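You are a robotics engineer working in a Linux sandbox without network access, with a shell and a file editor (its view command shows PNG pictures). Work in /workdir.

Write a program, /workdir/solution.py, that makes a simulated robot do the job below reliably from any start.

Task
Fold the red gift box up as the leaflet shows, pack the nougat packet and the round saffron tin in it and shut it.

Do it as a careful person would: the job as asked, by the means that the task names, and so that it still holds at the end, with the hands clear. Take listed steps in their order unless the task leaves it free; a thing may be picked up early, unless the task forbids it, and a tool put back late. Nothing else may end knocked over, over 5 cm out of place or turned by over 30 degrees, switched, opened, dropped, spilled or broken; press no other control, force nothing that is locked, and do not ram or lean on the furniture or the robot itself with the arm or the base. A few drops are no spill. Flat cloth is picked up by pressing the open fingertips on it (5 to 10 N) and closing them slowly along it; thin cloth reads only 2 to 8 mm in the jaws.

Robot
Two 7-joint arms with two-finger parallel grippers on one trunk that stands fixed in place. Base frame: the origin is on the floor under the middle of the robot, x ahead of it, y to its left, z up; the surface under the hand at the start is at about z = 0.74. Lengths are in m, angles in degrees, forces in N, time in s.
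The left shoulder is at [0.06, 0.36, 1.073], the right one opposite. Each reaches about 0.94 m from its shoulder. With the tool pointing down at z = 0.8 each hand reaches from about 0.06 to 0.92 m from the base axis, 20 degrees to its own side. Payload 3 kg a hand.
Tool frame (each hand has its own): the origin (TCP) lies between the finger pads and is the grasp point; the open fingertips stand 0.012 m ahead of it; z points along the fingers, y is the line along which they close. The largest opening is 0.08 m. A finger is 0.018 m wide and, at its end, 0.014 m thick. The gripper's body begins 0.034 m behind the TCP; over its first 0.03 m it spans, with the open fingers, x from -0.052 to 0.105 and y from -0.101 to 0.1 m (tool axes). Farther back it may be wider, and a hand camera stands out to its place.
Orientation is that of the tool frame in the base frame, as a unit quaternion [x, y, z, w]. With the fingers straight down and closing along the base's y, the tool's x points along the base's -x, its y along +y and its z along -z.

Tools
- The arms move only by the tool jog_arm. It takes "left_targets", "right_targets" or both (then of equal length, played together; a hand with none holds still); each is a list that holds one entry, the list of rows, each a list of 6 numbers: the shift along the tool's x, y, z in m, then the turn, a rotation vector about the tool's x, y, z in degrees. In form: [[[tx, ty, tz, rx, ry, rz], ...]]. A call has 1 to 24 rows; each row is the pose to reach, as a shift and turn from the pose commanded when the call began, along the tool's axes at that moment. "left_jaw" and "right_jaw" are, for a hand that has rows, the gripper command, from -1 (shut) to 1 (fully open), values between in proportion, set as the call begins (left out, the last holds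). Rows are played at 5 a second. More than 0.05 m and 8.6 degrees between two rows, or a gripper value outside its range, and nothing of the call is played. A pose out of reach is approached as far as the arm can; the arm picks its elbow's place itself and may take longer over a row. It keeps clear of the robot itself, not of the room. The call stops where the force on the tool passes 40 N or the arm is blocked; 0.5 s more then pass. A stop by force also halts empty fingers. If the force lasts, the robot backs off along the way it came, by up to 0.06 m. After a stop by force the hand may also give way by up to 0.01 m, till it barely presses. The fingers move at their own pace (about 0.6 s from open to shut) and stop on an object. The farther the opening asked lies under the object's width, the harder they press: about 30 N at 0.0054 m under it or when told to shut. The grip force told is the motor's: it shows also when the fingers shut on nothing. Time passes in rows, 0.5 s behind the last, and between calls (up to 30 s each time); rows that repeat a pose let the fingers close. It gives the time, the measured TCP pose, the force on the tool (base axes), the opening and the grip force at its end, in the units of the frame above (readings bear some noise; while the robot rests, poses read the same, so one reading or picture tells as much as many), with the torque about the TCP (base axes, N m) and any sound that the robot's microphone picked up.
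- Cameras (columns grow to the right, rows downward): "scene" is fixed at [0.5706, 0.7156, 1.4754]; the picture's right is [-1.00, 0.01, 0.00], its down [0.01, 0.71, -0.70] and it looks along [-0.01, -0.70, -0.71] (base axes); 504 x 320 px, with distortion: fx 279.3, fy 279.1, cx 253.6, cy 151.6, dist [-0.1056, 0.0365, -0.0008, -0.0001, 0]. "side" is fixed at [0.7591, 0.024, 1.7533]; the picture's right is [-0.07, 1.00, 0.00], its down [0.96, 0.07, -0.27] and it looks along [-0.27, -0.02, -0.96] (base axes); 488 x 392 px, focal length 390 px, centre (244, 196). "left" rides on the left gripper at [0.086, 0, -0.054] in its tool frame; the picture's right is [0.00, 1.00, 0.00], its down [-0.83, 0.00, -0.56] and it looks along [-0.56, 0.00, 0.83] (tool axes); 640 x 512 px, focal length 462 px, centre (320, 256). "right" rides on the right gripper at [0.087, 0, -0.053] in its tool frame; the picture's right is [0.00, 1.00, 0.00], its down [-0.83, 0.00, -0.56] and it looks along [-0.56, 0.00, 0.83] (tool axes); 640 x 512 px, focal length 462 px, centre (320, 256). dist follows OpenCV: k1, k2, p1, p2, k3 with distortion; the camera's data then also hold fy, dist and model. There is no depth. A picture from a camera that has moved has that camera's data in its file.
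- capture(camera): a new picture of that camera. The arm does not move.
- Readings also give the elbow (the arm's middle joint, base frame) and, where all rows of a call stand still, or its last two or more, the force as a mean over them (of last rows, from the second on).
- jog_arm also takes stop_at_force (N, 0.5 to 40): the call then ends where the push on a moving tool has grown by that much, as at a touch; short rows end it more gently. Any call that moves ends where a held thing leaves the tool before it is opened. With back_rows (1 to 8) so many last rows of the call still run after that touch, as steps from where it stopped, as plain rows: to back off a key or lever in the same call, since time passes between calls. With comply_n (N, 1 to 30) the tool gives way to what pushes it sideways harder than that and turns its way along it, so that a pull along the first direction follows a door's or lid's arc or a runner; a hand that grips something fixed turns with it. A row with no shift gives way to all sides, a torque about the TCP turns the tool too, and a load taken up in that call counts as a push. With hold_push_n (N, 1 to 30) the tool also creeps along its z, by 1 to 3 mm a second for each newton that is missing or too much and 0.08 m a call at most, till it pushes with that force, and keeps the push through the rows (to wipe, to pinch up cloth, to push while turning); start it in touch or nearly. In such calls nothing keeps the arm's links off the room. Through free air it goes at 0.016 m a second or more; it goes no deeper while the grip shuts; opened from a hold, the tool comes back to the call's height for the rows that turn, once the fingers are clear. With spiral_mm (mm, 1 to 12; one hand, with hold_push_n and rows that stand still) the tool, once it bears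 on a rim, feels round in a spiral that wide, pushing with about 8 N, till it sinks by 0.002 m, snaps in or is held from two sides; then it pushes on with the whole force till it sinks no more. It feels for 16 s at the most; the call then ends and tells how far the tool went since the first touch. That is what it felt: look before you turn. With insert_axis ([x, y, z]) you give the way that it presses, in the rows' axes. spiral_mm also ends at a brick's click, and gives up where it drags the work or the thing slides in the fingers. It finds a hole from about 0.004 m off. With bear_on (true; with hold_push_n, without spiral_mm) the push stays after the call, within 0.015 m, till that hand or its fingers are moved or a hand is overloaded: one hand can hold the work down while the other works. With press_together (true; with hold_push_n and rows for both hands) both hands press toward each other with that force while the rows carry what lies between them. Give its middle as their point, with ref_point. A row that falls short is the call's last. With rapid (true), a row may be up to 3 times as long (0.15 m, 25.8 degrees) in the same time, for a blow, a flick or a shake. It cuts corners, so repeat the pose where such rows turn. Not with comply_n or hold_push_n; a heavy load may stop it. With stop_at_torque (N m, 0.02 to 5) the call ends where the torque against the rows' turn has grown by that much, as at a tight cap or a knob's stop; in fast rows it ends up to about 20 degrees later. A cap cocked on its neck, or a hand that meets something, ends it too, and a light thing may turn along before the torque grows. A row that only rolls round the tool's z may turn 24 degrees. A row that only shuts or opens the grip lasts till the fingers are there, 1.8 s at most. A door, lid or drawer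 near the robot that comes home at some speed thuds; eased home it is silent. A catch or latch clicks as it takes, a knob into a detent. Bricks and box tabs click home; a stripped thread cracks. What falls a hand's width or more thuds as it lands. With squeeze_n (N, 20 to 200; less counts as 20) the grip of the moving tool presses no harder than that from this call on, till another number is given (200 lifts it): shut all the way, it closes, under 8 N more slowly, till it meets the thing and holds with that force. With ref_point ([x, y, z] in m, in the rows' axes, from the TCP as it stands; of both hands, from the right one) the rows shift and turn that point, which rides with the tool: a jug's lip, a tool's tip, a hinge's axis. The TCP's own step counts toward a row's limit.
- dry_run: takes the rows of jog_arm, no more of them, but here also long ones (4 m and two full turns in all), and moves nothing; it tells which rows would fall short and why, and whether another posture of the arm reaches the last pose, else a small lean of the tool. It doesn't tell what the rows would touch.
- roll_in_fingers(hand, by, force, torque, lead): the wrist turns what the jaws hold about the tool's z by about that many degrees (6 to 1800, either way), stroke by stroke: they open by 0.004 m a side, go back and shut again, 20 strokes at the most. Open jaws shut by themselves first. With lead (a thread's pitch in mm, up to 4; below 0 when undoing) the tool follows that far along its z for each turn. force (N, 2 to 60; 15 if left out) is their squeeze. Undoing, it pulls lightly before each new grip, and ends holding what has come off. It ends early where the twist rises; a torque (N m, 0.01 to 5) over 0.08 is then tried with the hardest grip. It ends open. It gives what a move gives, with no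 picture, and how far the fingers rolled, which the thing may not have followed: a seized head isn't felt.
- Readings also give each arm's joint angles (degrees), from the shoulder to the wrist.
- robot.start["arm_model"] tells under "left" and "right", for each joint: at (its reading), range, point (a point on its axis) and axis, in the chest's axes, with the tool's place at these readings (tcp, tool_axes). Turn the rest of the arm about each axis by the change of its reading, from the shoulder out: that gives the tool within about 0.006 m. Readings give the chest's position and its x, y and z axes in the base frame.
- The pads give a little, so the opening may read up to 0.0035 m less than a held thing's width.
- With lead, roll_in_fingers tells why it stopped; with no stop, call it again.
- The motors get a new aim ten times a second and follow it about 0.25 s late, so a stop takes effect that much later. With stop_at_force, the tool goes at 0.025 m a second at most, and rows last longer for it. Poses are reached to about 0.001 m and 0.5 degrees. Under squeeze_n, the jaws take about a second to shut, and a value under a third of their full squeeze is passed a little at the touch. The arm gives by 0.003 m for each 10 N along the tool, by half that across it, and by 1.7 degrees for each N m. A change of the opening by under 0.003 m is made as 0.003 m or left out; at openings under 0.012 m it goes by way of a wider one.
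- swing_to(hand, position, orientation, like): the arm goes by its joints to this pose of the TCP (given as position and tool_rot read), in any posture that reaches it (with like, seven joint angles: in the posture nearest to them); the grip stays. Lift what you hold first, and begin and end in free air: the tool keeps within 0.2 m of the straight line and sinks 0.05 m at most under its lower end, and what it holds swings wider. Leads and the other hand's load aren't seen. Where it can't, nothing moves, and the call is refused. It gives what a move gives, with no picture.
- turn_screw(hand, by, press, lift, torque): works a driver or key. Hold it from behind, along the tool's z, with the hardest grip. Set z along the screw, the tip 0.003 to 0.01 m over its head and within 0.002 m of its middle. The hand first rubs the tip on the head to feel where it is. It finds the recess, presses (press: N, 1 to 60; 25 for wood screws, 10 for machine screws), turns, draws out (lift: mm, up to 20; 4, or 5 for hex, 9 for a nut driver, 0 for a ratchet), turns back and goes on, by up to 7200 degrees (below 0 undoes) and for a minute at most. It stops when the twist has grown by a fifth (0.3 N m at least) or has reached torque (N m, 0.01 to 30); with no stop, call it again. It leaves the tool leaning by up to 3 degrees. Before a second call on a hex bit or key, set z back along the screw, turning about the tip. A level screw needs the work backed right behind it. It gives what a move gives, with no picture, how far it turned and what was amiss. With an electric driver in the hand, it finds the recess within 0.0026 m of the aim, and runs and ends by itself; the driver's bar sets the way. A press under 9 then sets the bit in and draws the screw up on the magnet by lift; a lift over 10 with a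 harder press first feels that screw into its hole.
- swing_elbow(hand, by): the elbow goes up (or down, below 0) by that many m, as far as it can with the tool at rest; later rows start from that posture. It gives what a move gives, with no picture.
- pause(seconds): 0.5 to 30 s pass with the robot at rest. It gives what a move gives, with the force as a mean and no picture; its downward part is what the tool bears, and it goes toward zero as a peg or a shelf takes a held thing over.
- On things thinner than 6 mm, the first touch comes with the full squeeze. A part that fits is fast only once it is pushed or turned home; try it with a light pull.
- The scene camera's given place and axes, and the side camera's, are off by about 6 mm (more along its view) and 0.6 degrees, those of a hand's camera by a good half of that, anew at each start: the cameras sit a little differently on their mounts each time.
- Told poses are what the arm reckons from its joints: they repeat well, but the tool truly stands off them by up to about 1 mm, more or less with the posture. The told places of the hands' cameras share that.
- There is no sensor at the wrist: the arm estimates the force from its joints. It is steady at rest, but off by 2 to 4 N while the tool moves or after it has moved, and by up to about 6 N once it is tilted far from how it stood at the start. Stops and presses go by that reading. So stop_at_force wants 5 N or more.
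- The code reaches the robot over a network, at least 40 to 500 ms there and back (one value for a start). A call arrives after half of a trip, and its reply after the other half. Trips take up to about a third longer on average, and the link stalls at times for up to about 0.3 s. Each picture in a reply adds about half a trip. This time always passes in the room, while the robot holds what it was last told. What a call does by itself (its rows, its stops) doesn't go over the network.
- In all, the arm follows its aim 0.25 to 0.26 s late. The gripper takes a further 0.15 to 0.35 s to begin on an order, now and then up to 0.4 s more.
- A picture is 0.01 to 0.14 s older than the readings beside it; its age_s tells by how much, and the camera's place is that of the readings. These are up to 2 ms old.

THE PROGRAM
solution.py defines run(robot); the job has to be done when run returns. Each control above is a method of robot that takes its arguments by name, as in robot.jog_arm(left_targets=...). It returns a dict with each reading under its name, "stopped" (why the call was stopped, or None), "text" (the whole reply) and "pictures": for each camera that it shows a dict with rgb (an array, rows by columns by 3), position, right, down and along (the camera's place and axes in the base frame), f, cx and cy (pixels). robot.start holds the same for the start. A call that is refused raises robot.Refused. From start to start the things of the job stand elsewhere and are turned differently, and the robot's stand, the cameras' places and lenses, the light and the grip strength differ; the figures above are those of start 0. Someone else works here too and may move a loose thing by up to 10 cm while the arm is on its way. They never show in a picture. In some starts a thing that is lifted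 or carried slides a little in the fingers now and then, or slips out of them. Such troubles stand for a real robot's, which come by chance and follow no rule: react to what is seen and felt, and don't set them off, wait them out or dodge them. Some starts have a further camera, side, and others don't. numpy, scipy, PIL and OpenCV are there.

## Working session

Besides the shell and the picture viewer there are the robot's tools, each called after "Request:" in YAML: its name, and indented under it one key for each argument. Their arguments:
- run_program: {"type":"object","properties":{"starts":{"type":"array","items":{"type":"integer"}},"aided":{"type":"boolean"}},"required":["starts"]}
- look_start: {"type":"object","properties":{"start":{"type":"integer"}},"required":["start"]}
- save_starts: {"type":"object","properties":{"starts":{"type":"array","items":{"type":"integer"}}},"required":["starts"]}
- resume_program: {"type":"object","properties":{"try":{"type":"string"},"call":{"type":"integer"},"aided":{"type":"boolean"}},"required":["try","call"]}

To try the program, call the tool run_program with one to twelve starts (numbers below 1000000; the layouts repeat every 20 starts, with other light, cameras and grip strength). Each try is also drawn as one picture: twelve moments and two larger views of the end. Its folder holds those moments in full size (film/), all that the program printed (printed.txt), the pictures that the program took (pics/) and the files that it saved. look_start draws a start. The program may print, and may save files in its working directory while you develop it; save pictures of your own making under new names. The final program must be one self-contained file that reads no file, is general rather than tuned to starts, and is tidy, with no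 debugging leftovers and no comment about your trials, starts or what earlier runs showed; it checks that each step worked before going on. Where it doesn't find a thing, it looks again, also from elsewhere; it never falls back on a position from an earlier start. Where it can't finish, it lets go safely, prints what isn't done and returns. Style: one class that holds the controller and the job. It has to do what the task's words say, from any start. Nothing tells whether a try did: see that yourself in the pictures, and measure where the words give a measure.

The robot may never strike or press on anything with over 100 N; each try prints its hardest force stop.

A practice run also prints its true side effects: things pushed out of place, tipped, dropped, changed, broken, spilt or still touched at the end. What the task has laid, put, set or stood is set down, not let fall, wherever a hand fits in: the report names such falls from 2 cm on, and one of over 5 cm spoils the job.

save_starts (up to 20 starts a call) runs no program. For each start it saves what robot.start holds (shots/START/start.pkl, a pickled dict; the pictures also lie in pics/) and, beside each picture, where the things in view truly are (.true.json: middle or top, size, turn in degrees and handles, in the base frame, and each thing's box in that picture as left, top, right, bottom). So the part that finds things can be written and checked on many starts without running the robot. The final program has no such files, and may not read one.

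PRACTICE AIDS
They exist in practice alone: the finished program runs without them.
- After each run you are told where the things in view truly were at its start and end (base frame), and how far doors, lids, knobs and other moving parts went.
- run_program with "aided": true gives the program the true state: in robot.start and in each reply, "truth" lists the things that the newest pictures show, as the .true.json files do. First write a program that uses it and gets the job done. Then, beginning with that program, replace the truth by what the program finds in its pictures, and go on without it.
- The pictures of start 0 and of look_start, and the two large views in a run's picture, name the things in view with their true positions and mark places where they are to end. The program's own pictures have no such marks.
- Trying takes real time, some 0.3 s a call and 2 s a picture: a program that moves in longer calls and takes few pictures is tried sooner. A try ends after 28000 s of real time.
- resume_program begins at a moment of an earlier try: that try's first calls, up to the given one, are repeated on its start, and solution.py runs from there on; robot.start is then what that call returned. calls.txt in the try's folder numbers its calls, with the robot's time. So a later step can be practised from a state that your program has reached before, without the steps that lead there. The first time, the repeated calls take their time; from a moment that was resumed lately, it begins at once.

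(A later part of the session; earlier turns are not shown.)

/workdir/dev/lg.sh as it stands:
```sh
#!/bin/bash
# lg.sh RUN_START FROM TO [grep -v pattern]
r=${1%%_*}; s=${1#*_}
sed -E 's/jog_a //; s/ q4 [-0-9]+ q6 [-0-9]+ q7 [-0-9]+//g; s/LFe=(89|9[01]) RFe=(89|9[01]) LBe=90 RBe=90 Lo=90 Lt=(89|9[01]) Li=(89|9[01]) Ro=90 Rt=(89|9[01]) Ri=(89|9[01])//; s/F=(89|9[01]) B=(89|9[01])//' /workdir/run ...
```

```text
truly, parts that move: red gift box left back ear turns from 90 (shut) to 0 (open) degrees: 0 at the start, -22.1 to 147.8 on the way, 89.5 at the end; red gift box left lid wing turns from 90 (shut) to 0 (open) degrees: 0 at the start, 0 to 0.8 on the way, 0.7 at the end; red gift box left wall top turns from 90 (shut) to 0 (open) degrees: 0 at the start, -0.4 to 89.4 on the way, 89.3 at the end; red gift box left inner wall turns from 90 (shut) to 0 (open) degrees: 0 at the start, 0 to 141.1 on the way, 90.1 at the end; red gift box left outer wall turns from 90 (shut) to 0 (open) degrees: -0 at the start, -0.1 to 90.5 on the way, 89.6 at the end; red gift box back wall turns from 90 (shut) to 0 (open) degrees: -0 at the start, -0 to 149.9 on the way, 88.4 at the end; red gift box lid turns from 90 (shut) to 0 (open) degrees: -0 at the start, -0 to 7.7 on the way, 1 at the end; red gift box tuck flap turns from 90 (shut) to 0 (open) degrees: -0 at the start, -34.6 to 88.1 on the way, 3.4 at the end
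STOP 301 ['click_tabs:913', 'fold_side_wall:946', 'insist:323'] stopped in row 7 (left hand): the force on the tool passed its limit at 40 N (the readings
STOP 303 ['click_tabs:913', 'fold_side_wall:946', 'insist:323'] stopped in row 2 (left hand): the force on the tool passed its limit at 40 N (the readings
STOP 369 ['click_tabs:913', 'fold_side_wall:946', 'insist:323'] stopped in row 2 (right hand): the force on the tool passed its limit at 40 N (the reading
STOP 416 ['fold_side_wall:944', 'insist:323', 'lock_side_wall:952'] stopped in row 4 (right hand): the force on the tool passed its limit at 41 N (the reading
STOP 418 ['fold_side_wall:944', 'insist:323', 'lock_side_wall:952'] stopped in row 3 (right hand): the force on the tool passed its limit at 43 N (the reading
STOP 455 ['fold_side_wall:944', 'insist:323', 'lock_side_wall:952'] stopped in row 4 (right hand): the force on the tool passed its limit at 41 N (the reading
STOP 457 ['fold_side_wall:944', 'insist:323', 'lock_side_wall:952'] stopped in row 3 (right hand): the force on the tool passed its limit at 45 N (the reading
TROUBLE fold_right_wall the tabs of a side wall do not click in
== 463 t858 end [-1 +2 -0] F=90 B=88 tuck=3 LFe=90 RFe=93 LBe=90 RBe=91 Lo=90 Lt=89 Li=90 Ro=52 Rt=44 Ri=67

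start 119: the program ran to its end; ended at 915 s after 470 calls; force stops 0; side effects: none; picture: runs/101_start119/film.png
truly, at the start (base frame, m): red gift box middle [0.524, 0.275, 0.741], turned 10.0 degrees; nougat packet middle [0.437, -0.084, 0.759], turned 52.0 degrees; red gift box inside top [0.523, 0.279, 0.742], turned 10.0 degrees; round saffron tin middle [0.518, -0.139, 0.758], turned 64.0 degrees; red gift box back wall middle [0.509, 0.361, 0.741], turned to -0.0 degrees (shut 90.0, open 0.0); red gift box right back ear middle [0.616, 0.378, 0.741], turned to 0.0 degrees (shut 90.0, open 0.0); red gift box lid middle [0.494, 0.445, 0.741], turned to 0.0 degrees (shut 90.0, open 0.0); red gift box right lid wing middle [0.593, 0.464, 0.741], turned to 0.0 degrees (shut 90.0, open 0.0); red gift box right outer wall middle [0.639, 0.295, 0.741], turned to -0.0 degrees (shut 90.0, open 0.0); red gift box tuck flap middle [0.48, 0.527, 0.741], turned to -0.0 degrees (shut 90.0, open 0.0); red gift box right wall top middle [0.672, 0.301, 0.741], turned to 0.0 degrees (shut 90.0, open 0.0); red gift box left lid wing middle [0.395, 0.429, 0.741], turned to 0.0 degrees (shut 90.0, open 0.0); red gift box left back ear middle [0.403, 0.341, 0.741], turned to 0.0 degrees (shut 90.0, open 0.0); red gift box right inner wall middle [0.704, 0.306, 0.741], turned to 0.0 degrees (shut 90.0, open 0.0); gift board middle [0.475, -0.11, 0.744], turned 56.0 degrees; red gift box left outer wall middle [0.408, 0.255, 0.741], turned to -0.0 degrees (shut 90.0, open 0.0)
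truly, at the end (base frame, m): red gift box middle [0.483, 0.215, 0.741], turned -92.0 degrees; nougat packet middle [0.489, 0.244, 0.752], turned -1.0 degrees; red gift box inside top [0.487, 0.215, 0.742], turned -92.0 degrees; round saffron tin middle [0.481, 0.185, 0.751], turned 62.0 degrees; red gift box left wall top middle [0.486, 0.299, 0.803], turned to 92.3 degrees (shut 90.0, open 0.0); red gift box right wall top middle [0.48, 0.131, 0.803], turned to 88.8 degrees (shut 90.0, open 0.0); red gift box left lid wing middle [0.485, 0.291, 0.778], turned to 93.5 degrees (shut 90.0, open 0.0); red gift box left outer wall middle [0.486, 0.301, 0.772], turned to 89.6 degrees (shut 90.0, open 0.0); red gift box left front ear middle [0.454, 0.3, 0.771], turned to 89.5 degrees (shut 90.0, open 0.0); red gift box left inner wall middle [0.485, 0.296, 0.772], turned to 87.0 degrees (shut 90.0, open 0.0); red gift box lid middle [0.483, 0.215, 0.801], turned to 91.5 degrees (shut 90.0, open 0.0); red gift box right front ear middle [0.448, 0.133, 0.771], turned to 89.5 degrees (shut 90.0, open 0.0); red gift box left back ear middle [0.516, 0.298, 0.77], turned to 89.5 degrees (shut 90.0, open 0.0); red gift box right lid wing middle [0.48, 0.139, 0.778], turned to 93.3 degrees (shut 90.0, open 0.0); red gift box right outer wall middle [0.48, 0.129, 0.772], turned to 89.6 degrees (shut 90.0, open 0.0); red gift box right inner wall middle [0.48, 0.134, 0.773], turned to 90.6 degrees (shut 90.0, open 0.0)
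truly, parts that move: red gift box back wall turns from 90 (shut) to 0 (open) degrees: -0 at the start, -0 to 150.4 on the way, 90.7 at the end; red gift box right back ear turns from 90 (shut) to 0 (open) degrees: 0 at the start, -23.8 to 155.4 on the way, 89.5 at the end; red gift box lid turns from 90 (shut) to 0 (open) degrees: 0 at the start, -20.1 to 91.5 on the way, 91.5 at the end; red gift box right lid wing turns from 90 (shut) to 0 (open) degrees: 0 at the start, 0 to 161.7 on the way, 93.3 at the end; red gift box right outer wall turns from 90 (shut) to 0 (open) degrees: -0 at the start, -1.4 to 90.5 on the way, 89.6 at the end; red gift box tuck flap turns from 90 (shut) to 0 (open) degrees: -0 at the start, -35.4 to 123.5 on the way, 88.1 at the end; red gift box right wall top turns from 90 (shut) to 0 (open) degrees: 0 at the start, -0.4 to 89.8 on the way, 88.8 at the end; red gift box left lid wing turns from 90 (shut) to 0 (open) degrees: 0 at the start, 0 to 165.9 on the way, 93.5 at the end
== 470 t915 end [+1 -0 -0] F=89 B=91 lid=92 tuck=88 LFe=90 RFe=90 LBe=90 RBe=90 Lo=90 Lt=92 Li=87 Ro=90 Rt=89 Ri=91 Lw=94 Rw=93 nou[-28   5  12] rou[32 -1 11]

start 113: the program ran to its end; ended at 828 s after 403 calls; force stops 4, the hardest at 44 N; side effects: none; picture: runs/101_start113/film.png
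truly, at the start (base frame, m): red gift box middle [0.472, 0.203, 0.741], turned -7.0 degrees; nougat packet middle [0.494, -0.176, 0.759], turned 118.0 degrees; red gift box inside top [0.473, 0.207, 0.742], turned -7.0 degrees; round saffron tin middle [0.577, -0.124, 0.758], turned 130.0 degrees; gift board middle [0.532, -0.152, 0.744], turned 122.0 degrees; red gift box back wall middle [0.483, 0.29, 0.741], turned to -0.0 degrees (shut 90.0, open 0.0); red gift box left back ear middle [0.376, 0.302, 0.741], turned to 0.0 degrees (shut 90.0, open 0.0); red gift box left outer wall middle [0.356, 0.219, 0.741], turned to -0.0 degrees (shut 90.0, open 0.0); red gift box lid middle [0.494, 0.375, 0.741], turned to 0.0 degrees (shut 90.0, open 0.0); red gift box left wall top middle [0.323, 0.223, 0.741], turned to 0.0 degrees (shut 90.0, open 0.0); red gift box left lid wing middle [0.394, 0.389, 0.741], turned to 0.0 degrees (shut 90.0, open 0.0); red gift box right back ear middle [0.59, 0.274, 0.741], turned to 0.0 degrees (shut 90.0, open 0.0); red gift box front wall middle [0.461, 0.118, 0.741], turned to 0.0 degrees (shut 90.0, open 0.0); red gift box right outer wall middle [0.588, 0.188, 0.741], turned to -0.0 degrees (shut 90.0, open 0.0); red gift box left front ear middle [0.354, 0.133, 0.741], turned to -0.0 degrees (shut 90.0, open 0.0); red gift box left inner wall middle [0.29, 0.227, 0.741], turned to 0.0 degrees (shut 90.0, open 0.0)
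truly, at the end (base frame, m): red gift box middle [0.5, 0.316, 0.741], turned -78.0 degrees; nougat packet middle [0.494, -0.176, 0.759], turned 118.0 degrees; red gift box inside top [0.504, 0.317, 0.742], turned -78.0 degrees; round saffron tin middle [0.577, -0.124, 0.758], turned 130.0 degrees; red gift box tuck flap middle [0.553, 0.327, 0.941], turned to 2.5 degrees (shut 90.0, open 0.0); red gift box right lid wing middle [0.576, 0.229, 0.859], turned to 0.0 degrees (shut 90.0, open 0.0); red gift box lid middle [0.555, 0.328, 0.858], turned to 0.9 degrees (shut 90.0, open 0.0); red gift box left lid wing middle [0.533, 0.426, 0.859], turned to 1.2 degrees (shut 90.0, open 0.0); red gift box right inner wall middle [0.52, 0.223, 0.803], turned to 68.8 degrees (shut 90.0, open 0.0); red gift box left wall top middle [0.482, 0.398, 0.803], turned to 89.0 degrees (shut 90.0, open 0.0); red gift box right wall top middle [0.526, 0.195, 0.792], turned to 43.6 degrees (shut 90.0, open 0.0); red gift box right front ear middle [0.485, 0.232, 0.771], turned to 99.6 degrees (shut 90.0, open 0.0); red gift box right back ear middle [0.548, 0.241, 0.771], turned to 89.8 degrees (shut 90.0, open 0.0); red gift box front wall middle [0.445, 0.304, 0.772], turned to 89.7 degrees (shut 90.0, open 0.0); red gift box left front ear middle [0.452, 0.391, 0.771], turned to 89.5 degrees (shut 90.0, open 0.0); red gift box left inner wall middle [0.483, 0.395, 0.773], turned to 90.3 degrees (shut 90.0, open 0.0)
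truly, parts that move: red gift box back wall turns from 90 (shut) to 0 (open) degrees: -0 at the start, -0 to 150.2 on the way, 89.3 at the end; red gift box left back ear turns from 90 (shut) to 0 (open) degrees: 0 at the start, -23.2 to 155.8 on the way, 89.5 at the end; red gift box left outer wall turns from 90 (shut) to 0 (open) degrees: -0 at the start, -0.6 to 90.5 on the way, 89.6 at the end; red gift box lid turns from 90 (shut) to 0 (open) degrees: 0 at the start, 0 to 8 on the way, 0.9 at the end; red gift box left wall top turns from 90 (shut) to 0 (open) degrees: 0 at the start, -0.4 to 90 on the way, 89 at the end; red gift box left lid wing turns from 90 (shut) to 0 (open) degrees: 0 at the start, 0 to 1.3 on the way, 1.2 at the end; red gift box right back ear turns from 90 (shut) to 0 (open) degrees: 0 at the start, -23.2 to 155.2 on the way, 89.8 at the end; red gift box front wall turns from 90 (shut) to 0 (open) degrees: 0 at the start, 0 to 146.6 on the way, 89.7 at the end
STOP 356 ['fold_side_wall:944', 'insist:323', 'lock_side_wall:952'] stopped in row 4 (right hand): the force on the tool passed its limit at 41 N (the reading
STOP 358 ['fold_side_wall:944', 'insist:323', 'lock_side_wall:952'] stopped in row 3 (right hand): the force on the tool passed its limit at 42 N (the reading
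STOP 395 ['fold_side_wall:944', 'insist:323', 'lock_side_wall:952'] stopped in row 4 (right hand): the force on the tool passed its limit at 42 N (the reading
STOP 397 ['fold_side_wall:944', 'insist:323', 'lock_side_wall:952'] stopped in row 3 (right hand): the force on the tool passed its limit at 44 N (the reading
TROUBLE fold_right_wall the tabs of a side wall do not click in
== 403 t828 end [-0 +1 +0] F=90 B=89 LFe=90 RFe=100 LBe=90 RBe=90 Lo=90 Lt=89 Li=90 Ro=52 Rt=44 Ri=69

start 115: the program ran to its end; ended at 871 s after 469 calls; force stops 0; side effects: none; picture: runs/101_start115/film.png
truly, at the start (base frame, m): red gift box middle [0.44, 0.193, 0.741], turned -81.0 degrees; nougat packet middle [0.409, -0.1, 0.759], turned -32.0 degrees; red gift box inside top [0.444, 0.193, 0.742], turned -81.0 degrees; round saffron tin middle [0.364, -0.186, 0.758], turned -20.0 degrees; red gift box left outer wall middle [0.423, 0.308, 0.741], turned to -0.0 degrees (shut 90.0, open 0.0); red gift box left wall top middle [0.418, 0.341, 0.741], turned to 0.0 degrees (shut 90.0, open 0.0); red gift box left back ear middle [0.508, 0.312, 0.741], turned to 0.0 degrees (shut 90.0, open 0.0); red gift box left inner wall middle [0.413, 0.374, 0.741], turned to 0.0 degrees (shut 90.0, open 0.0); red gift box left front ear middle [0.34, 0.287, 0.741], turned to -0.0 degrees (shut 90.0, open 0.0); red gift box back wall middle [0.526, 0.206, 0.741], turned to -0.0 degrees (shut 90.0, open 0.0); red gift box left lid wing middle [0.597, 0.318, 0.741], turned to 0.0 degrees (shut 90.0, open 0.0); red gift box front wall middle [0.355, 0.18, 0.741], turned to 0.0 degrees (shut 90.0, open 0.0); red gift box lid middle [0.611, 0.218, 0.741], turned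 to -0.0 degrees (shut 90.0, open 0.0); red gift box right back ear middle [0.541, 0.098, 0.741], turned to 0.0 degrees (shut 90.0, open 0.0); red gift box right outer wall middle [0.458, 0.077, 0.741], turned to -0.0 degrees (shut 90.0, open 0.0); gift board middle [0.388, -0.14, 0.744], turned -28.0 degrees
truly, at the end (base frame, m): red gift box middle [0.485, 0.217, 0.741], turned -92.0 degrees; nougat packet middle [0.49, 0.247, 0.752], turned -3.0 degrees; red gift box inside top [0.489, 0.217, 0.742], turned -92.0 degrees; round saffron tin middle [0.48, 0.191, 0.751], turned -23.0 degrees; red gift box left wall top middle [0.489, 0.301, 0.803], turned to 92.6 degrees (shut 90.0, open 0.0); red gift box right wall top middle [0.482, 0.133, 0.803], turned to 91.9 degrees (shut 90.0, open 0.0); red gift box left lid wing middle [0.488, 0.292, 0.778], turned to 95.6 degrees (shut 90.0, open 0.0); red gift box left front ear middle [0.457, 0.302, 0.771], turned to 89.5 degrees (shut 90.0, open 0.0); red gift box left outer wall middle [0.489, 0.303, 0.772], turned to 89.6 degrees (shut 90.0, open 0.0); red gift box lid middle [0.486, 0.217, 0.801], turned to 91.3 degrees (shut 90.0, open 0.0); red gift box left inner wall middle [0.489, 0.298, 0.772], turned to 86.7 degrees (shut 90.0, open 0.0); red gift box right front ear middle [0.45, 0.135, 0.771], turned to 89.5 degrees (shut 90.0, open 0.0); red gift box right lid wing middle [0.482, 0.141, 0.778], turned to 93.4 degrees (shut 90.0, open 0.0); red gift box left back ear middle [0.519, 0.299, 0.77], turned to 89.5 degrees (shut 90.0, open 0.0); red gift box right outer wall middle [0.482, 0.131, 0.772], turned to 89.6 degrees (shut 90.0, open 0.0); red gift box right inner wall middle [0.482, 0.136, 0.772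], turned to 87.4 degrees (shut 90.0, open 0.0)
truly, parts that move: red gift box left outer wall turns from 90 (shut) to 0 (open) degrees: -0 at the start, -0.7 to 90.4 on the way, 89.6 at the end; red gift box left wall top turns from 90 (shut) to 0 (open) degrees: 0 at the start, -0.4 to 93.3 on the way, 92.6 at the end; red gift box left back ear turns from 90 (shut) to 0 (open) degrees: 0 at the start, -23.2 to 156 on the way, 89.5 at the end; red gift box left inner wall turns from 90 (shut) to 0 (open) degrees: 0 at the start, 0 to 140.3 on the way, 86.7 at the end; red gift box left front ear turns from 90 (shut) to 0 (open) degrees: -0 at the start, -22.9 to 168.2 on the way, 89.5 at the end; red gift box back wall turns from 90 (shut) to 0 (open) degrees: -0 at the start, -0 to 150.2 on the way, 90.9 at the end; red gift box left lid wing turns from 90 (shut) to 0 (open) degrees: 0 at the start, 0 to 162.5 on the way, 95.6 at the end; red gift box front wall turns from 90 (shut) to 0 (open) degrees: 0 at the start, 0 to 147.4 on the way, 89.4 at the end
== 469 t871 end [+2 -2 +0] F=89 B=91 lid=91 tuck=88 LFe=90 RFe=90 LBe=90 RBe=90 Lo=90 Lt=93 Li=87 Ro=90 Rt=92 Ri=87 Lw=96 Rw=93 nou[-28   2  12] rou[28 -6 11]

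start 102: the program ran to its end; ended at 1063 s after 566 calls; force stops 5, the hardest at 40 N; side effects: none; picture: runs/101_start102/film.png
truly, at the start (base frame, m): red gift box middle [0.48, 0.201, 0.741], turned 26.0 degrees; nougat packet middle [0.524, -0.05, 0.759], turned -94.0 degrees; red gift box inside top [0.478, 0.204, 0.742], turned 26.0 degrees; round saffron tin middle [0.427, -0.049, 0.758], turned -82.0 degrees; gift board middle [0.479, -0.049, 0.744], turned -90.0 degrees; red gift box back wall middle [0.442, 0.279, 0.741], turned to -0.0 degrees (shut 90.0, open 0.0); red gift box right back ear middle [0.54, 0.324, 0.741], turned to 0.0 degrees (shut 90.0, open 0.0); red gift box lid middle [0.405, 0.357, 0.741], turned to 0.0 degrees (shut 90.0, open 0.0); red gift box right lid wing middle [0.495, 0.401, 0.741], turned to 0.0 degrees (shut 90.0, open 0.0); red gift box right outer wall middle [0.585, 0.251, 0.741], turned to -0.0 degrees (shut 90.0, open 0.0); red gift box right wall top middle [0.615, 0.266, 0.741], turned to 0.0 degrees (shut 90.0, open 0.0); red gift box left back ear middle [0.345, 0.231, 0.741], turned to 0.0 degrees (shut 90.0, open 0.0); red gift box right inner wall middle [0.645, 0.28, 0.741], turned to 0.0 degrees (shut 90.0, open 0.0); red gift box left lid wing middle [0.314, 0.314, 0.741], turned to 0.0 degrees (shut 90.0, open 0.0); red gift box front wall middle [0.517, 0.123, 0.741], turned to 0.0 degrees (shut 90.0, open 0.0); red gift box right front ear middle [0.614, 0.17, 0.741], turned to -0.0 degrees (shut 90.0, open 0.0)
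truly, at the end (base frame, m): red gift box middle [0.483, 0.21, 0.741], turned -93.0 degrees; nougat packet middle [0.492, 0.243, 0.752], turned 175.0 degrees; red gift box inside top [0.487, 0.21, 0.742], turned -93.0 degrees; round saffron tin middle [0.479, 0.182, 0.751], turned -86.0 degrees; red gift box left wall top middle [0.488, 0.294, 0.803], turned to 89.8 degrees (shut 90.0, open 0.0); red gift box right wall top middle [0.478, 0.127, 0.803], turned to 88.3 degrees (shut 90.0, open 0.0); red gift box left lid wing middle [0.487, 0.286, 0.778], turned to 93.6 degrees (shut 90.0, open 0.0); red gift box left front ear middle [0.456, 0.296, 0.771], turned to 89.6 degrees (shut 90.0, open 0.0); red gift box left outer wall middle [0.488, 0.296, 0.772], turned to 89.6 degrees (shut 90.0, open 0.0); red gift box left inner wall middle [0.488, 0.291, 0.773], turned to 89.6 degrees (shut 90.0, open 0.0); red gift box lid middle [0.483, 0.21, 0.801], turned to 91.3 degrees (shut 90.0, open 0.0); red gift box right front ear middle [0.446, 0.129, 0.771], turned to 89.5 degrees (shut 90.0, open 0.0); red gift box right lid wing middle [0.478, 0.134, 0.778], turned to 93.5 degrees (shut 90.0, open 0.0); red gift box left back ear middle [0.519, 0.292, 0.77], turned to 89.5 degrees (shut 90.0, open 0.0); red gift box right outer wall middle [0.478, 0.124, 0.772], turned to 89.6 degrees (shut 90.0, open 0.0); red gift box right inner wall middle [0.478, 0.13, 0.773], turned to 91.0 degrees (shut 90.0, open 0.0)
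truly, parts that move: red gift box back wall turns from 90 (shut) to 0 (open) degrees: -0 at the start, -0 to 150.4 on the way, 90.9 at the end; red gift box right back ear turns from 90 (shut) to 0 (open) degrees: 0 at the start, -23.8 to 155.7 on the way, 89.5 at the end; red gift box lid turns from 90 (shut) to 0 (open) degrees: 0 at the start, -19.7 to 91.5 on the way, 91.3 at the end; red gift box right lid wing turns from 90 (shut) to 0 (open) degrees: 0 at the start, 0 to 162.4 on the way, 93.5 at the end; red gift box right outer wall turns from 90 (shut) to 0 (open) degrees: -0 at the start, -1.3 to 90.5 on the way, 89.6 at the end; red gift box right wall top turns from 90 (shut) to 0 (open) degrees: 0 at the start, -0.4 to 89.3 on the way, 88.3 at the end; red gift box left back ear turns from 90 (shut) to 0 (open) degrees: 0 at the start, -23.8 to 156.6 on the way, 89.5 at the end; red gift box right inner wall turns from 90 (shut) to 0 (open) degrees: 0 at the start, 0 to 141.3 on the way, 91 at the end
STOP 33 ['drag_blank:587', 'fetch_blank:610', 'begin_box:1231'] stopped in row 6 (left hand): the force on the tool passed its limit at 40 N (the readings
STOP 111 ['drag_blank:587', 'fetch_blank:610', 'begin_box:1231'] stopped in row 14 (left hand): the force on the tool passed its limit at 40 N (the reading
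STOP 213 ['lift_edge:741', 'fold_front_wall:757', 'begin_box:1235'] stopped in row 5 (left hand): the force on the tool passed its limit at 40 N (the readings
STOP 381 ['click_tabs:913', 'fold_side_wall:946', 'insist:323'] stopped in row 4 (left hand): the force on the tool passed its limit at 40 N (the readings
STOP 383 ['click_tabs:913', 'fold_side_wall:946', 'insist:323'] stopped in row 2 (left hand): the force on the tool passed its limit at 40 N (the readings
== 566 t1062 end [+2 -1 +1] F=89 B=91 lid=91 tuck=88 LFe=90 RFe=90 LBe=90 RBe=90 Lo=90 Lt=90 Li=90 Ro=90 Rt=88 Ri=91 Lw=94 Rw=94 nou[-31   6  12] rou[30 -3 11]

start 101: the program ran to its end; ended at 790 s after 469 calls; force stops 1, the hardest at 40 N; side effects: none; picture: runs/101_start101/film.png
truly, at the start (base frame, m): red gift box middle [0.554, 0.267, 0.741], turned -104.0 degrees; nougat packet middle [0.62, -0.028, 0.759], turned 31.0 degrees; red gift box inside top [0.558, 0.266, 0.742], turned -104.0 degrees; round saffron tin middle [0.676, -0.107, 0.758], turned 43.0 degrees; red gift box front wall middle [0.47, 0.289, 0.741], turned to 0.0 degrees (shut 90.0, open 0.0); red gift box right front ear middle [0.444, 0.184, 0.741], turned to -0.0 degrees (shut 90.0, open 0.0); red gift box right inner wall middle [0.508, 0.09, 0.741], turned to 0.0 degrees (shut 90.0, open 0.0); red gift box left front ear middle [0.498, 0.393, 0.741], turned to -0.0 degrees (shut 90.0, open 0.0); red gift box right outer wall middle [0.525, 0.154, 0.741], turned to -0.0 degrees (shut 90.0, open 0.0); gift board middle [0.646, -0.065, 0.744], turned 35.0 degrees; red gift box right wall top middle [0.516, 0.122, 0.741], turned to 0.0 degrees (shut 90.0, open 0.0); red gift box left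 outer wall middle [0.583, 0.381, 0.741], turned to -0.0 degrees (shut 90.0, open 0.0); red gift box back wall middle [0.638, 0.246, 0.741], turned to -0.0 degrees (shut 90.0, open 0.0); red gift box left wall top middle [0.591, 0.413, 0.741], turned to 0.0 degrees (shut 90.0, open 0.0); red gift box right back ear middle [0.61, 0.141, 0.741], turned to 0.0 degrees (shut 90.0, open 0.0); red gift box left back ear middle [0.663, 0.351, 0.741], turned to 0.0 degrees (shut 90.0, open 0.0)
truly, at the end (base frame, m): red gift box middle [0.484, 0.214, 0.741], turned -93.0 degrees; nougat packet middle [0.491, 0.245, 0.752], turned -4.0 degrees; red gift box inside top [0.488, 0.213, 0.742], turned -93.0 degrees; round saffron tin middle [0.48, 0.185, 0.751], turned 40.0 degrees; red gift box left wall top middle [0.489, 0.297, 0.803], turned to 96.3 degrees (shut 90.0, open 0.0); red gift box right wall top middle [0.48, 0.13, 0.803], turned to 88.0 degrees (shut 90.0, open 0.0); red gift box left lid wing middle [0.488, 0.29, 0.778], turned to 92.4 degrees (shut 90.0, open 0.0); red gift box left front ear middle [0.457, 0.299, 0.771], turned to 89.5 degrees (shut 90.0, open 0.0); red gift box left outer wall middle [0.489, 0.299, 0.772], turned to 89.6 degrees (shut 90.0, open 0.0); red gift box left inner wall middle [0.488, 0.294, 0.772], turned to 83.0 degrees (shut 90.0, open 0.0); red gift box lid middle [0.485, 0.214, 0.801], turned to 91.4 degrees (shut 90.0, open 0.0); red gift box right front ear middle [0.448, 0.132, 0.771], turned to 89.5 degrees (shut 90.0, open 0.0); red gift box right lid wing middle [0.48, 0.138, 0.778], turned to 95.4 degrees (shut 90.0, open 0.0); red gift box left back ear middle [0.519, 0.295, 0.77], turned to 89.5 degrees (shut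 90.0, open 0.0); red gift box right outer wall middle [0.48, 0.128, 0.772], turned to 89.6 degrees (shut 90.0, open 0.0); red gift box right inner wall middle [0.48, 0.133, 0.773], turned to 91.4 degrees (shut 90.0, open 0.0)
truly, parts that move: red gift box front wall turns from 90 (shut) to 0 (open) degrees: 0 at the start, 0 to 146.2 on the way, 89.4 at the end; red gift box right front ear turns from 90 (shut) to 0 (open) degrees: -0 at the start, -19.5 to 161.1 on the way, 89.5 at the end; red gift box right inner wall turns from 90 (shut) to 0 (open) degrees: 0 at the start, 0 to 141.7 on the way, 91.4 at the end; red gift box left front ear turns from 90 (shut) to 0 (open) degrees: -0 at the start, -19.5 to 164.9 on the way, 89.5 at the end; red gift box right outer wall turns from 90 (shut) to 0 (open) degrees: -0 at the start, -2.3 to 90.5 on the way, 89.6 at the end; red gift box right wall top turns from 90 (shut) to 0 (open) degrees: 0 at the start, -0.3 to 88.7 on the way, 88 at the end; red gift box left outer wall turns from 90 (shut) to 0 (open) degrees: -0 at the start, -0.7 to 90.5 on the way, 89.6 at the end; red gift box back wall turns from 90 (shut) to 0 (open) degrees: -0 at the start, -0 to 150.4 on the way, 90.7 at the end
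STOP 291 ['click_tabs:913', 'fold_side_wall:946', 'insist:323'] stopped in row 2 (left hand): the force on the tool passed its limit at 40 N (the readings
== 469 t790 end [+0 -1 +0] F=89 B=91 lid=91 tuck=88 LFe=90 RFe=90 LBe=90 RBe=90 Lo=90 Lt=96 Li=83 Ro=90 Rt=88 Ri=91 Lw=92 Rw=95 nou[-31   5  12] rou[29 -3 11]

start 104: the program ran to its end; ended at 831 s after 431 calls; force stops 0; side effects: none; picture: runs/101_start104/film.png
truly, at the start (base frame, m): red gift box middle [0.469, 0.129, 0.741], turned -33.0 degrees; nougat packet middle [0.623, -0.387, 0.759], turned -169.0 degrees; red gift box inside top [0.471, 0.132, 0.742], turned -33.0 degrees; round saffron tin middle [0.598, -0.293, 0.758], turned -157.0 degrees; red gift box right back ear middle [0.606, 0.142, 0.741], turned to 0.0 degrees (shut 90.0, open 0.0); red gift box right outer wall middle [0.567, 0.065, 0.741], turned to -0.0 degrees (shut 90.0, open 0.0); red gift box back wall middle [0.516, 0.202, 0.741], turned to -0.0 degrees (shut 90.0, open 0.0); red gift box right wall top middle [0.595, 0.047, 0.741], turned to 0.0 degrees (shut 90.0, open 0.0); red gift box right inner wall middle [0.623, 0.029, 0.741], turned to 0.0 degrees (shut 90.0, open 0.0); red gift box right lid wing middle [0.648, 0.22, 0.741], turned to 0.0 degrees (shut 90.0, open 0.0); red gift box lid middle [0.563, 0.274, 0.741], turned to 0.0 degrees (shut 90.0, open 0.0); red gift box right front ear middle [0.514, -0.002, 0.741], turned to -0.0 degrees (shut 90.0, open 0.0); red gift box front wall middle [0.422, 0.056, 0.741], turned to 0.0 degrees (shut 90.0, open 0.0); red gift box left back ear middle [0.425, 0.259, 0.741], turned to 0.0 degrees (shut 90.0, open 0.0); red gift box left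 outer wall middle [0.371, 0.192, 0.741], turned to -0.0 degrees (shut 90.0, open 0.0); gift board middle [0.611, -0.343, 0.744], turned -165.0 degrees
truly, at the end (base frame, m): red gift box middle [0.481, 0.215, 0.741], turned -91.0 degrees; nougat packet middle [0.487, 0.243, 0.752], turned -180.0 degrees; red gift box inside top [0.485, 0.215, 0.742], turned -91.0 degrees; round saffron tin middle [0.481, 0.184, 0.751], turned -157.0 degrees; red gift box left wall top middle [0.483, 0.299, 0.803], turned to 91.4 degrees (shut 90.0, open 0.0); red gift box right wall top middle [0.479, 0.132, 0.803], turned to 90.1 degrees (shut 90.0, open 0.0); red gift box left lid wing middle [0.482, 0.292, 0.778], turned to 91.5 degrees (shut 90.0, open 0.0); red gift box left outer wall middle [0.483, 0.301, 0.772], turned to 89.6 degrees (shut 90.0, open 0.0); red gift box left inner wall middle [0.482, 0.296, 0.772], turned to 87.9 degrees (shut 90.0, open 0.0); red gift box lid middle [0.481, 0.215, 0.801], turned to 91.2 degrees (shut 90.0, open 0.0); red gift box left front ear middle [0.451, 0.3, 0.771], turned to 89.5 degrees (shut 90.0, open 0.0); red gift box right front ear middle [0.448, 0.132, 0.771], turned to 89.5 degrees (shut 90.0, open 0.0); red gift box left back ear middle [0.513, 0.298, 0.77], turned to 89.5 degrees (shut 90.0, open 0.0); red gift box right lid wing middle [0.479, 0.14, 0.778], turned to 95.2 degrees (shut 90.0, open 0.0); red gift box right outer wall middle [0.479, 0.129, 0.772], turned to 89.6 degrees (shut 90.0, open 0.0); red gift box right inner wall middle [0.479, 0.134, 0.773], turned to 89.3 degrees (shut 90.0, open 0.0)
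truly, parts that move: red gift box right back ear turns from 90 (shut) to 0 (open) degrees: 0 at the start, -23.5 to 152.4 on the way, 89.5 at the end; red gift box right outer wall turns from 90 (shut) to 0 (open) degrees: -0 at the start, -1.5 to 90.5 on the way, 89.6 at the end; red gift box back wall turns from 90 (shut) to 0 (open) degrees: -0 at the start, -0 to 150.3 on the way, 90.9 at the end; red gift box right wall top turns from 90 (shut) to 0 (open) degrees: 0 at the start, -0.6 to 91.3 on the way, 90.1 at the end; red gift box right inner wall turns from 90 (shut) to 0 (open) degrees: 0 at the start, 0 to 140.3 on the way, 89.3 at the end; red gift box right lid wing turns from 90 (shut) to 0 (open) degrees: 0 at the start, 0 to 162.1 on the way, 95.2 at the end; red gift box lid turns from 90 (shut) to 0 (open) degrees: 0 at the start, -22.5 to 91.5 on the way, 91.2 at the end; red gift box right front ear turns from 90 (shut) to 0 (open) degrees: -0 at the start, -20.9 to 163 on the way, 89.5 at the end
== 431 t830 end [+1 -1 -0] F=89 B=91 lid=91 tuck=88 LFe=90 RFe=90 LBe=90 RBe=90 Lo=90 Lt=91 Li=88 Ro=90 Rt=90 Ri=89 Lw=92 Rw=95 nou[-27   4  12] rou[32 -1 11]

start 100: the program ran to its end; ended at 765 s after 444 calls; force stops 1, the hardest at 40 N; side effects: none; picture: runs/101_start100/film.png
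truly, at the start (base frame, m): red gift box middle [0.552, 0.146, 0.741], turned -9.0 degrees; nougat packet middle [0.446, -0.228, 0.759], turned 36.0 degrees; red gift box inside top [0.552, 0.15, 0.742], turned -9.0 degrees; round saffron tin middle [0.508, -0.302, 0.758], turned 48.0 degrees; gift board middle [0.475, -0.262, 0.744], turned 40.0 degrees; red gift box right back ear middle [0.672, 0.214, 0.741], turned to 0.0 degrees (shut 90.0, open 0.0); red gift box right outer wall middle [0.667, 0.128, 0.741], turned to -0.0 degrees (shut 90.0, open 0.0); red gift box back wall middle [0.565, 0.232, 0.741], turned to -0.0 degrees (shut 90.0, open 0.0); red gift box right wall top middle [0.7, 0.123, 0.741], turned to 0.0 degrees (shut 90.0, open 0.0); red gift box right inner wall middle [0.733, 0.118, 0.741], turned to 0.0 degrees (shut 90.0, open 0.0); red gift box right front ear middle [0.645, 0.045, 0.741], turned to -0.0 degrees (shut 90.0, open 0.0); red gift box front wall middle [0.538, 0.061, 0.741], turned to 0.0 degrees (shut 90.0, open 0.0); red gift box right lid wing middle [0.678, 0.303, 0.741], turned to 0.0 degrees (shut 90.0, open 0.0); red gift box lid middle [0.578, 0.317, 0.741], turned to 0.0 degrees (shut 90.0, open 0.0); red gift box left back ear middle [0.458, 0.247, 0.741], turned to 0.0 degrees (shut 90.0, open 0.0); red gift box left outer wall middle [0.436, 0.164, 0.741], turned to -0.0 degrees (shut 90.0, open 0.0)
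truly, at the end (base frame, m): red gift box middle [0.487, 0.215, 0.741], turned -93.0 degrees; nougat packet middle [0.493, 0.244, 0.752], turned -3.0 degrees; red gift box inside top [0.491, 0.214, 0.742], turned -93.0 degrees; round saffron tin middle [0.481, 0.186, 0.751], turned 45.0 degrees; red gift box left wall top middle [0.491, 0.298, 0.803], turned to 91.0 degrees (shut 90.0, open 0.0); red gift box right wall top middle [0.483, 0.131, 0.803], turned to 88.5 degrees (shut 90.0, open 0.0); red gift box left lid wing middle [0.49, 0.291, 0.778], turned to 93.0 degrees (shut 90.0, open 0.0); red gift box left front ear middle [0.459, 0.3, 0.771], turned to 89.5 degrees (shut 90.0, open 0.0); red gift box left outer wall middle [0.491, 0.3, 0.772], turned to 89.6 degrees (shut 90.0, open 0.0); red gift box left inner wall middle [0.49, 0.295, 0.772], turned to 88.3 degrees (shut 90.0, open 0.0); red gift box lid middle [0.487, 0.215, 0.801], turned to 91.5 degrees (shut 90.0, open 0.0); red gift box right front ear middle [0.451, 0.133, 0.771], turned to 89.5 degrees (shut 90.0, open 0.0); red gift box left back ear middle [0.521, 0.297, 0.77], turned to 89.5 degrees (shut 90.0, open 0.0); red gift box right lid wing middle [0.483, 0.138, 0.778], turned to 92.9 degrees (shut 90.0, open 0.0); red gift box right outer wall middle [0.482, 0.129, 0.772], turned to 89.6 degrees (shut 90.0, open 0.0); red gift box right inner wall middle [0.483, 0.134, 0.773], turned to 90.8 degrees (shut 90.0, open 0.0)
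truly, parts that move: red gift box right back ear turns from 90 (shut) to 0 (open) degrees: 0 at the start, -23.3 to 155 on the way, 89.5 at the end; red gift box right outer wall turns from 90 (shut) to 0 (open) degrees: -0 at the start, -1.9 to 90.5 on the way, 89.6 at the end; red gift box back wall turns from 90 (shut) to 0 (open) degrees: -0 at the start, -0 to 150.3 on the way, 90.7 at the end; red gift box right wall top turns from 90 (shut) to 0 (open) degrees: 0 at the start, -0.9 to 89 on the way, 88.5 at the end; red gift box right inner wall turns from 90 (shut) to 0 (open) degrees: 0 at the start, 0 to 141.2 on the way, 90.8 at the end; red gift box right front ear turns from 90 (shut) to 0 (open) degrees: -0 at the start, -18.2 to 158.8 on the way, 89.5 at the end; red gift box front wall turns from 90 (shut) to 0 (open) degrees: 0 at the start, 0 to 145.8 on the way, 89.4 at the end; red gift box right lid wing turns from 90 (shut) to 0 (open) degrees: 0 at the start, 0 to 158.7 on the way, 92.9 at the end
STOP 309 ['click_tabs:913', 'fold_side_wall:946', 'insist:323'] stopped in row 6 (right hand): the force on the tool passed its limit at 40 N (the reading
== 444 t765 end [+1 -1 -0] F=89 B=91 lid=92 tuck=88 LFe=90 RFe=90 LBe=90 RBe=90 Lo=90 Lt=91 Li=88 Ro=90 Rt=88 Ri=91 Lw=93 Rw=93 nou[-29   4  12] rou[30 -5 11]
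```

```bash
cd /workdir; grep -n "^==" runs/101_start113/log.txt | cut -c1-60; W=260 dev/lg.sh 101_113 262 325 'pause|feel_edge' | sed -E 's/LFe=90 |LBe=90 |Lo=90 Lt=[0-9]+ Li=[0-9]+ //g; s/; the commanded pose is now the measured one//; s/\(the readings are from after the stop\)//'
```

```text
123:== 89 t167 begin_box [+1 +1 +0] F=87 LFe=-8 RFe=-8 
172:== 120 t238 raise_back_wall [+1 +1 -0] F=87 B=69 tuck=3 
185:== 127 t265 crease_back_wall [+1 +1 -0] F=87 B=89 tuck=3
202:== 137 t290 turn_for_ears [+1 -1 +0] F=70 B=88 tuck=3 LF
241:== 162 t355 fold_ears -1 [+0 +1 +1] F=74 B=75 tuck=3 LFe
283:== 189 t424 fold_ears 1 [+1 -0 +0] F=74 B=73 tuck=3 LFe=
302:== 201 t455 straighten_walls [+1 +0 +0] F=87 B=90 tuck=3
378:== 248 t536 fold_left_wall [-0 +1 +1] F=90 B=89 tuck=3 L
619:== 403 t828 end [-0 +1 +0] F=90 B=89 LFe=90 RFe=100 LBe=
#262 fold_side_wall:934 r p[233 -20 72] F[1 1 3] w0 [+2 +0 +0] tuck=3 RFe=100 RBe=91 Lo=90 Lt=89 Li=90
#264 feel_mat:311 r p[237 -19 13] F[0 1 5] w0
#274 lift_edge:736 r p[213 -18 51] F[7 1 3] w0 [-1 -0 +0] tuck=3 RFe=100 RBe=91 Rt=12 Ri=24
#275 lift_edge:738 r p[234 -19 14] F[-3 0 1] w0 [-0 +0 +0] tuck=3 RFe=100 RBe=91 Ri=8
#276 lift_edge:741 r p[227 -19 13] F[2 1 0] w0
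#277 lift_edge:743 r p[177 -20 66] F[0 1 -1] w0 [-0 +0 +0] tuck=3 RFe=100 RBe=91 Rt=14 Ri=66
#279 bare:454 right shows card 0.00 mat 1.00 edge 0.00
#280 fold_side_wall:940 r p[142 -3 95] F[0 1 1] w0 [-0 +0 +0] tuck=3 RFe=100 RBe=91 Ro=34 Rt=10 Ri=62
#281 fold_side_wall:940 r p[135 -3 101] F[1 1 2] w14 [-0 +0 +0] tuck=3 RFe=100 RBe=91 Ro=43 Rt=10 Ri=64
#282 fold_side_wall:940 r p[125 -3 106] F[1 1 0] w28 [-0 +0 +0] tuck=3 RFe=100 RBe=91 Ro=54 Rt=10 Ri=62
#283 fold_side_wall:940 r p[109 -3 105] F[0 1 2] w42 [-0 +0 +0] tuck=3 RFe=100 RBe=91 Ro=67 Rt=10 Ri=65
#284 fold_side_wall:940 r p[83 -2 79] F[-1 2 3] w52 [-0 +0 +0] tuck=3 RFe=100 RBe=91 Ro=84 Rt=13 Ri=85
#285 fold_side_wall:944 r p[62 -3 69] F[1 1 3] w52 [-0 +0 +0] tuck=3 RFe=100 RBe=91 Ro=90 Rt=12 Ri=92
#286 fold_side_wall:944 r p[66 -3 51] F[0 1 4] w44 [-0 +0 +0] tuck=3 RFe=100 RBe=91 Ro=90 Rt=12 Ri=115
#287 fold_side_wall:944 r p[71 -3 39] F[-1 0 2] w33 [-0 +0 +0] tuck=3 RFe=90 RBe=90 Ro=89 Rt=11 Ri=134
#288 fold_side_wall:944 r p[76 -2 34] F[-3 0 1] w23 [+1 +0 +0] tuck=3 RFe=90 RBe=90 Ro=90 Rt=17 Ri=140
#289 fold_side_wall:944 r p[80 -2 33] F[-2 2 3] w15 [+2 +0 +0] tuck=3 RFe=90 RBe=90 Ro=90 Rt=34 Ri=133
#290 click_tabs:915 r p[84 -3 33] F[0 2 2] w8 [+2 +0 +0] tuck=3 RFe=90 RBe=90 Ro=90 Rt=48 Ri=128
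#291 click_tabs:913 r p[84 -2 33] F[1 2 1] w6 >> stopped in row 1 (right hand): the held thing left the tool [+1 +0 +0] tuck=3 RFe=90 RBe=90 Ro=90 Rt=53 Ri=126
#292 click_tabs:913 l p[-43 -56 50] F[0 0 7] w2 [+2 +0 +0] tuck=3 RFe=90 RBe=90 Ro=90 Rt=50 Ri=127
#293 click_tabs:913 r p[84 -2 32] F[3 -2 16] w8 [+2 +0 +0] tuck=3 RFe=90 RBe=90 Ro=90 Rt=54 Ri=123
#294 click_tabs:913 r p[83 -2 31] F[7 -8 29] w9 [+2 +0 +0] tuck=3 RFe=90 RBe=90 Ro=90 Rt=73 Ri=104
#295 click_tabs:913 r p[83 -2 31] F[6 -6 28] w9 [+1 +0 +0] tuck=3 RFe=90 RBe=90 Ro=90 Rt=74 Ri=103
#296 click_tabs:915 r p[83 -1 31] F[5 -5 28] w9
#297 click_tabs:913 r p[84 -1 31] F[5 -3 18] w8 [+1 +0 +0] tuck=3 RFe=90 RBe=90 Ro=90 Rt=74 Ri=104
#298 click_tabs:913 r p[84 -1 31] F[9 -8 29] w8
#299 click_tabs:913 r p[84 -1 31] F[9 -8 29] w8
#300 click_tabs:915 r p[83 -1 31] F[5 -4 27] w9 [+1 +0 +0] tuck=3 RFe=91 RBe=91 Ro=90 Rt=73 Ri=105
#301 click_tabs:913 r p[83 -1 31] F[2 -1 14] w9
#302 click_tabs:913 r p[83 -1 31] F[6 -6 28] w9
#303 click_tabs:913 r p[82 -1 31] F[6 -6 28] w9
#304 click_tabs:915 r p[83 -1 31] F[8 -6 27] w8 [+1 +0 +0] tuck=3 RFe=90 RBe=90 Ro=90 Rt=74 Ri=104
#305 click_tabs:913 r p[84 -1 31] F[2 0 14] w8
#306 click_tabs:913 r p[84 -1 31] F[8 -6 28] w8
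#307 click_tabs:913 r p[84 -1 31] F[8 -6 28] w8
#308 click_tabs:915 r p[83 -1 31] F[4 -2 29] w9 [+1 +0 +0] tuck=3 RFe=91 RBe=91 Ro=90 Rt=74 Ri=105
#309 click_tabs:913 r p[83 -1 31] F[0 3 15] w8 [+1 +0 +0] tuck=3 RFe=90 RBe=90 Ro=90 Rt=74 Ri=105
#310 click_tabs:913 r p[83 -1 31] F[4 -5 30] w9 [+1 +0 +0] tuck=3 RFe=90 RBe=90 Ro=90 Rt=73 Ri=105
#311 click_tabs:913 r p[83 -1 31] F[2 -1 28] w9 [+1 +0 +0] tuck=3 RFe=90 RBe=90 Ro=90 Rt=74 Ri=105
#312 click_tabs:915 r p[83 -1 31] F[7 -4 30] w8 [+1 +0 +0] tuck=3 RFe=90 RBe=90 Ro=90 Rt=74 Ri=104
#313 click_tabs:913 r p[84 -1 31] F[0 3 14] w8
#314 click_tabs:913 r p[84 -1 31] F[6 -3 29] w7
#315 click_tabs:913 r p[84 -1 31] F[6 -3 29] w7
#316 click_tabs:915 r p[83 -1 31] F[4 -2 27] w9 [+1 +0 +0] tuck=3 RFe=91 RBe=91 Ro=90 Rt=73 Ri=106
#317 click_tabs:913 r p[83 -1 31] F[1 1 16] w9 [+1 +0 +0] tuck=3 RFe=90 RBe=90 Ro=90 Rt=73 Ri=106
#318 click_tabs:913 r p[82 -1 31] F[4 -4 28] w9
#319 click_tabs:913 r p[82 -1 31] F[4 -4 28] w9
#320 fold_side_wall:947 r p[84 -3 118] F[0 2 2] w24 [+1 +0 +0] tuck=3 RFe=89 RBe=89 Ro=52 Rt=38 Ri=75
#321 swing swing:282 r p[170 -40 153] F[0 0 2] w24
#322 fold_side_wall:932 r p[234 -20 142] F[-1 0 1] w1
#324 refit:443 left
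#325 refit:443 right fit 0 [498.6 315.6 -78.2] [+1 +0 +0] F=9
```

```bash
cd /workdir; W=260 dev/lg.sh 101_118 345 392 'pause|feel_edge' | sed -E 's/LFe=90 |LBe=90 |Lo=90 Lt=[0-9]+ Li=[0-9]+ //g; s/; the commanded pose is now the measured one//; s/\(the readings are from after the stop\)//'; cat tmp/sw.py
```

```text
#345 fold_side_wall:940 r p[84 -3 79] F[0 0 2] w52 [-0 +1 -0] F=90 B=88 tuck=4 RFe=93 RBe=91 Ro=83 Rt=12 Ri=86
#346 fold_side_wall:944 r p[62 -3 68] F[2 -1 1] w52 [-0 +1 -0] F=90 B=88 tuck=4 RFe=93 RBe=91 Ro=90 Rt=12 Ri=92
#347 fold_side_wall:944 r p[66 -3 50] F[0 -1 1] w44 [-0 +1 -0] F=90 B=88 tuck=4 RFe=93 RBe=91 Ro=89 Rt=11 Ri=116
#348 fold_side_wall:944 r p[71 -3 38] F[1 -1 1] w31 [-0 +1 -0] F=90 B=88 tuck=4 RFe=92 RBe=91 Ro=90 Rt=10 Ri=136
#349 fold_side_wall:944 r p[75 -3 33] F[0 -1 2] w23 [-0 +1 -0] F=90 B=88 tuck=4 RFe=90 RBe=90 Ro=90 Rt=17 Ri=140
#350 fold_side_wall:944 r p[81 -3 32] F[0 -2 1] w14 [+1 +1 -0] F=90 B=88 tuck=4 RFe=90 RBe=90 Ro=90 Rt=36 Ri=133
#351 click_tabs:915 r p[84 -3 32] F[2 -1 0] w8 [+1 +1 -0] F=90 B=88 tuck=4 RFe=90 RBe=90 Ro=90 Rt=50 Ri=127
#352 click_tabs:913 r p[83 -2 31] F[5 -6 14] w8 [+1 +1 -0] F=90 B=88 tuck=4 RFe=90 RBe=90 Ro=90 Rt=57 Ri=120
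#353 click_tabs:913 r p[83 -1 30] F[9 -9 27] w8 [-1 +2 -0] F=90 B=88 tuck=4 RFe=90 RBe=90 Ro=90 Rt=74 Ri=104
#354 click_tabs:913 r p[83 -1 30] F[10 -10 29] w8
#355 click_tabs:915 r p[83 -1 30] F[10 -10 29] w8
#356 click_tabs:913 r p[83 -1 30] F[5 -4 16] w8
#357 click_tabs:913 r p[83 -1 30] F[9 -9 27] w8
#358 click_tabs:913 r p[83 -1 30] F[9 -9 27] w8
#359 click_tabs:915 r p[82 0 30] F[7 -8 29] w9 [-1 +2 -0] F=90 B=88 tuck=4 RFe=91 RBe=91 Ro=90 Rt=73 Ri=105
#360 click_tabs:913 r p[82 -1 30] F[3 -2 15] w8 [-1 +2 -0] F=90 B=88 tuck=4 RFe=90 RBe=90 Ro=90 Rt=74 Ri=105
#361 click_tabs:913 r p[82 0 30] F[6 -8 29] w9 [-1 +2 -0] F=90 B=88 tuck=4 RFe=90 RBe=90 Ro=90 Rt=73 Ri=105
#362 click_tabs:913 r p[81 0 30] F[6 -6 29] w9
#363 click_tabs:915 r p[82 -1 30] F[7 -5 28] w8 [-1 +2 -0] F=90 B=88 tuck=4 RFe=90 RBe=90 Ro=90 Rt=74 Ri=104
#364 click_tabs:913 r p[82 -1 30] F[3 -1 14] w8
#365 click_tabs:913 r p[82 -1 30] F[8 -7 28] w8
#366 click_tabs:913 r p[82 -1 30] F[9 -8 29] w8
#367 click_tabs:915 r p[82 0 30] F[7 -7 28] w9 [-1 +2 -0] F=90 B=88 tuck=4 RFe=91 RBe=91 Ro=90 Rt=73 Ri=105
#368 click_tabs:913 r p[82 0 30] F[4 -3 18] w8 [-1 +2 -0] F=90 B=88 tuck=4 RFe=90 RBe=90 Ro=90 Rt=73 Ri=105
#369 click_tabs:913 r p[83 0 31] F[1 -1 2] w8 >> stopped in row 2 (right hand): the force on the tool passed its limit at 40 N  [-1 +2 -0] F=90 B=88 tuck=4 RFe=90 R
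#370 click_tabs:913 l p[-46 -55 50] F[3 4 4] w2 [-1 +2 -0] F=90 B=88 tuck=4 RFe=90 RBe=90 Ro=90 Rt=68 Ri=110
#371 click_tabs:913 r p[81 0 30] F[9 -12 29] w9 [-1 +2 -0] F=90 B=88 tuck=4 RFe=90 RBe=90 Ro=90 Rt=74 Ri=104
#372 click_tabs:915 r p[82 0 30] F[4 0 21] w7
#373 click_tabs:913 r p[82 0 30] F[1 2 15] w7 [-1 +2 -0] F=90 B=88 tuck=4 RFe=90 RBe=90 Ro=90 Rt=74 Ri=105
#374 click_tabs:913 r p[82 0 30] F[6 -3 28] w7
#375 click_tabs:913 r p[82 0 30] F[6 -3 28] w7
#376 click_tabs:915 r p[82 0 30] F[4 -3 28] w9 [-1 +2 -0] F=90 B=88 tuck=4 RFe=91 RBe=91 Ro=90 Rt=73 Ri=106
#377 click_tabs:913 r p[82 0 30] F[3 1 15] w9 [-1 +2 -0] F=90 B=88 tuck=4 RFe=90 RBe=90 Ro=90 Rt=73 Ri=106
#378 click_tabs:913 r p[82 0 30] F[5 -3 28] w9
#379 click_tabs:913 r p[82 0 30] F[4 -3 28] w9
#380 fold_side_wall:947 r p[84 -3 117] F[3 -1 0] w24 [-1 +1 -0] F=90 B=88 tuck=4 RFe=89 RBe=89 Ro=52 Rt=38 Ri=75
#381 swing swing:282 r p[170 -39 152] F[1 0 0] w24
#382 fold_side_wall:932 r p[234 -20 142] F[2 1 -1] w0
#384 refit:443 left
#385 refit:443 right fit 0 [498.2 314.4 -77.9] [-1 +1 -0] F=9
#386 fold_side_wall:934 r p[234 -20 72] F[1 -2 2] w0
#388 feel_mat:311 r p[238 -19 12] F[1 -1 1] w0
import re,glob,sys,numpy as np
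for f in sorted(sum([glob.glob('runs/%s_start*/log.txt'%r) for r in sys.argv[1:]],[])):
    L=open(f).read().split('\n#'); st={}; cur=[]; out={}
    for b in L:
        m=re.findall(r'\n      \[.*',b)
        if m: st=dict((k,int(v)) for k,v in re.findall(r'(\w+)=(-?\d+)',m[-1]))
        h=re.match(r'\d+ jog_a (fold_side_wall|roll_side_wall|curl_side_wall):(\d+) \| (\w) p\[ *(-?\d+) +(-?\d+) +(-?\d+)\] F\[ *(-?\d+) +(-?\d+) +(-?\d+)\] w(\d+)',b)
        if h:
            S=h.group(3).upper(); x,z,w=abs(int(h.group(4))),int(h.group(6)),int(h.group(10))
            if x>200 or w==24: continue
            o,t,i=[st.get(S+k,0) for k in 'oti']
            e=np.array([86,1.])+sum(l*np.array([np.cos(np.radians(a)),np.sin(np.radians(a))]) for l,a in((62,o),(4.6,o+t),(61.4,o+t+i)))
            bite=np.hypot(*(e-(x-14-w/2,z-12)))
            out.setdefault(S,[]).append('%d/%d/%d(%d)'%(o,t,i,bite))
    for S,v in out.items(): print(f[5:16].ljust(12),S,' '.join(x.ljust(13) for x in v[:10]))
```

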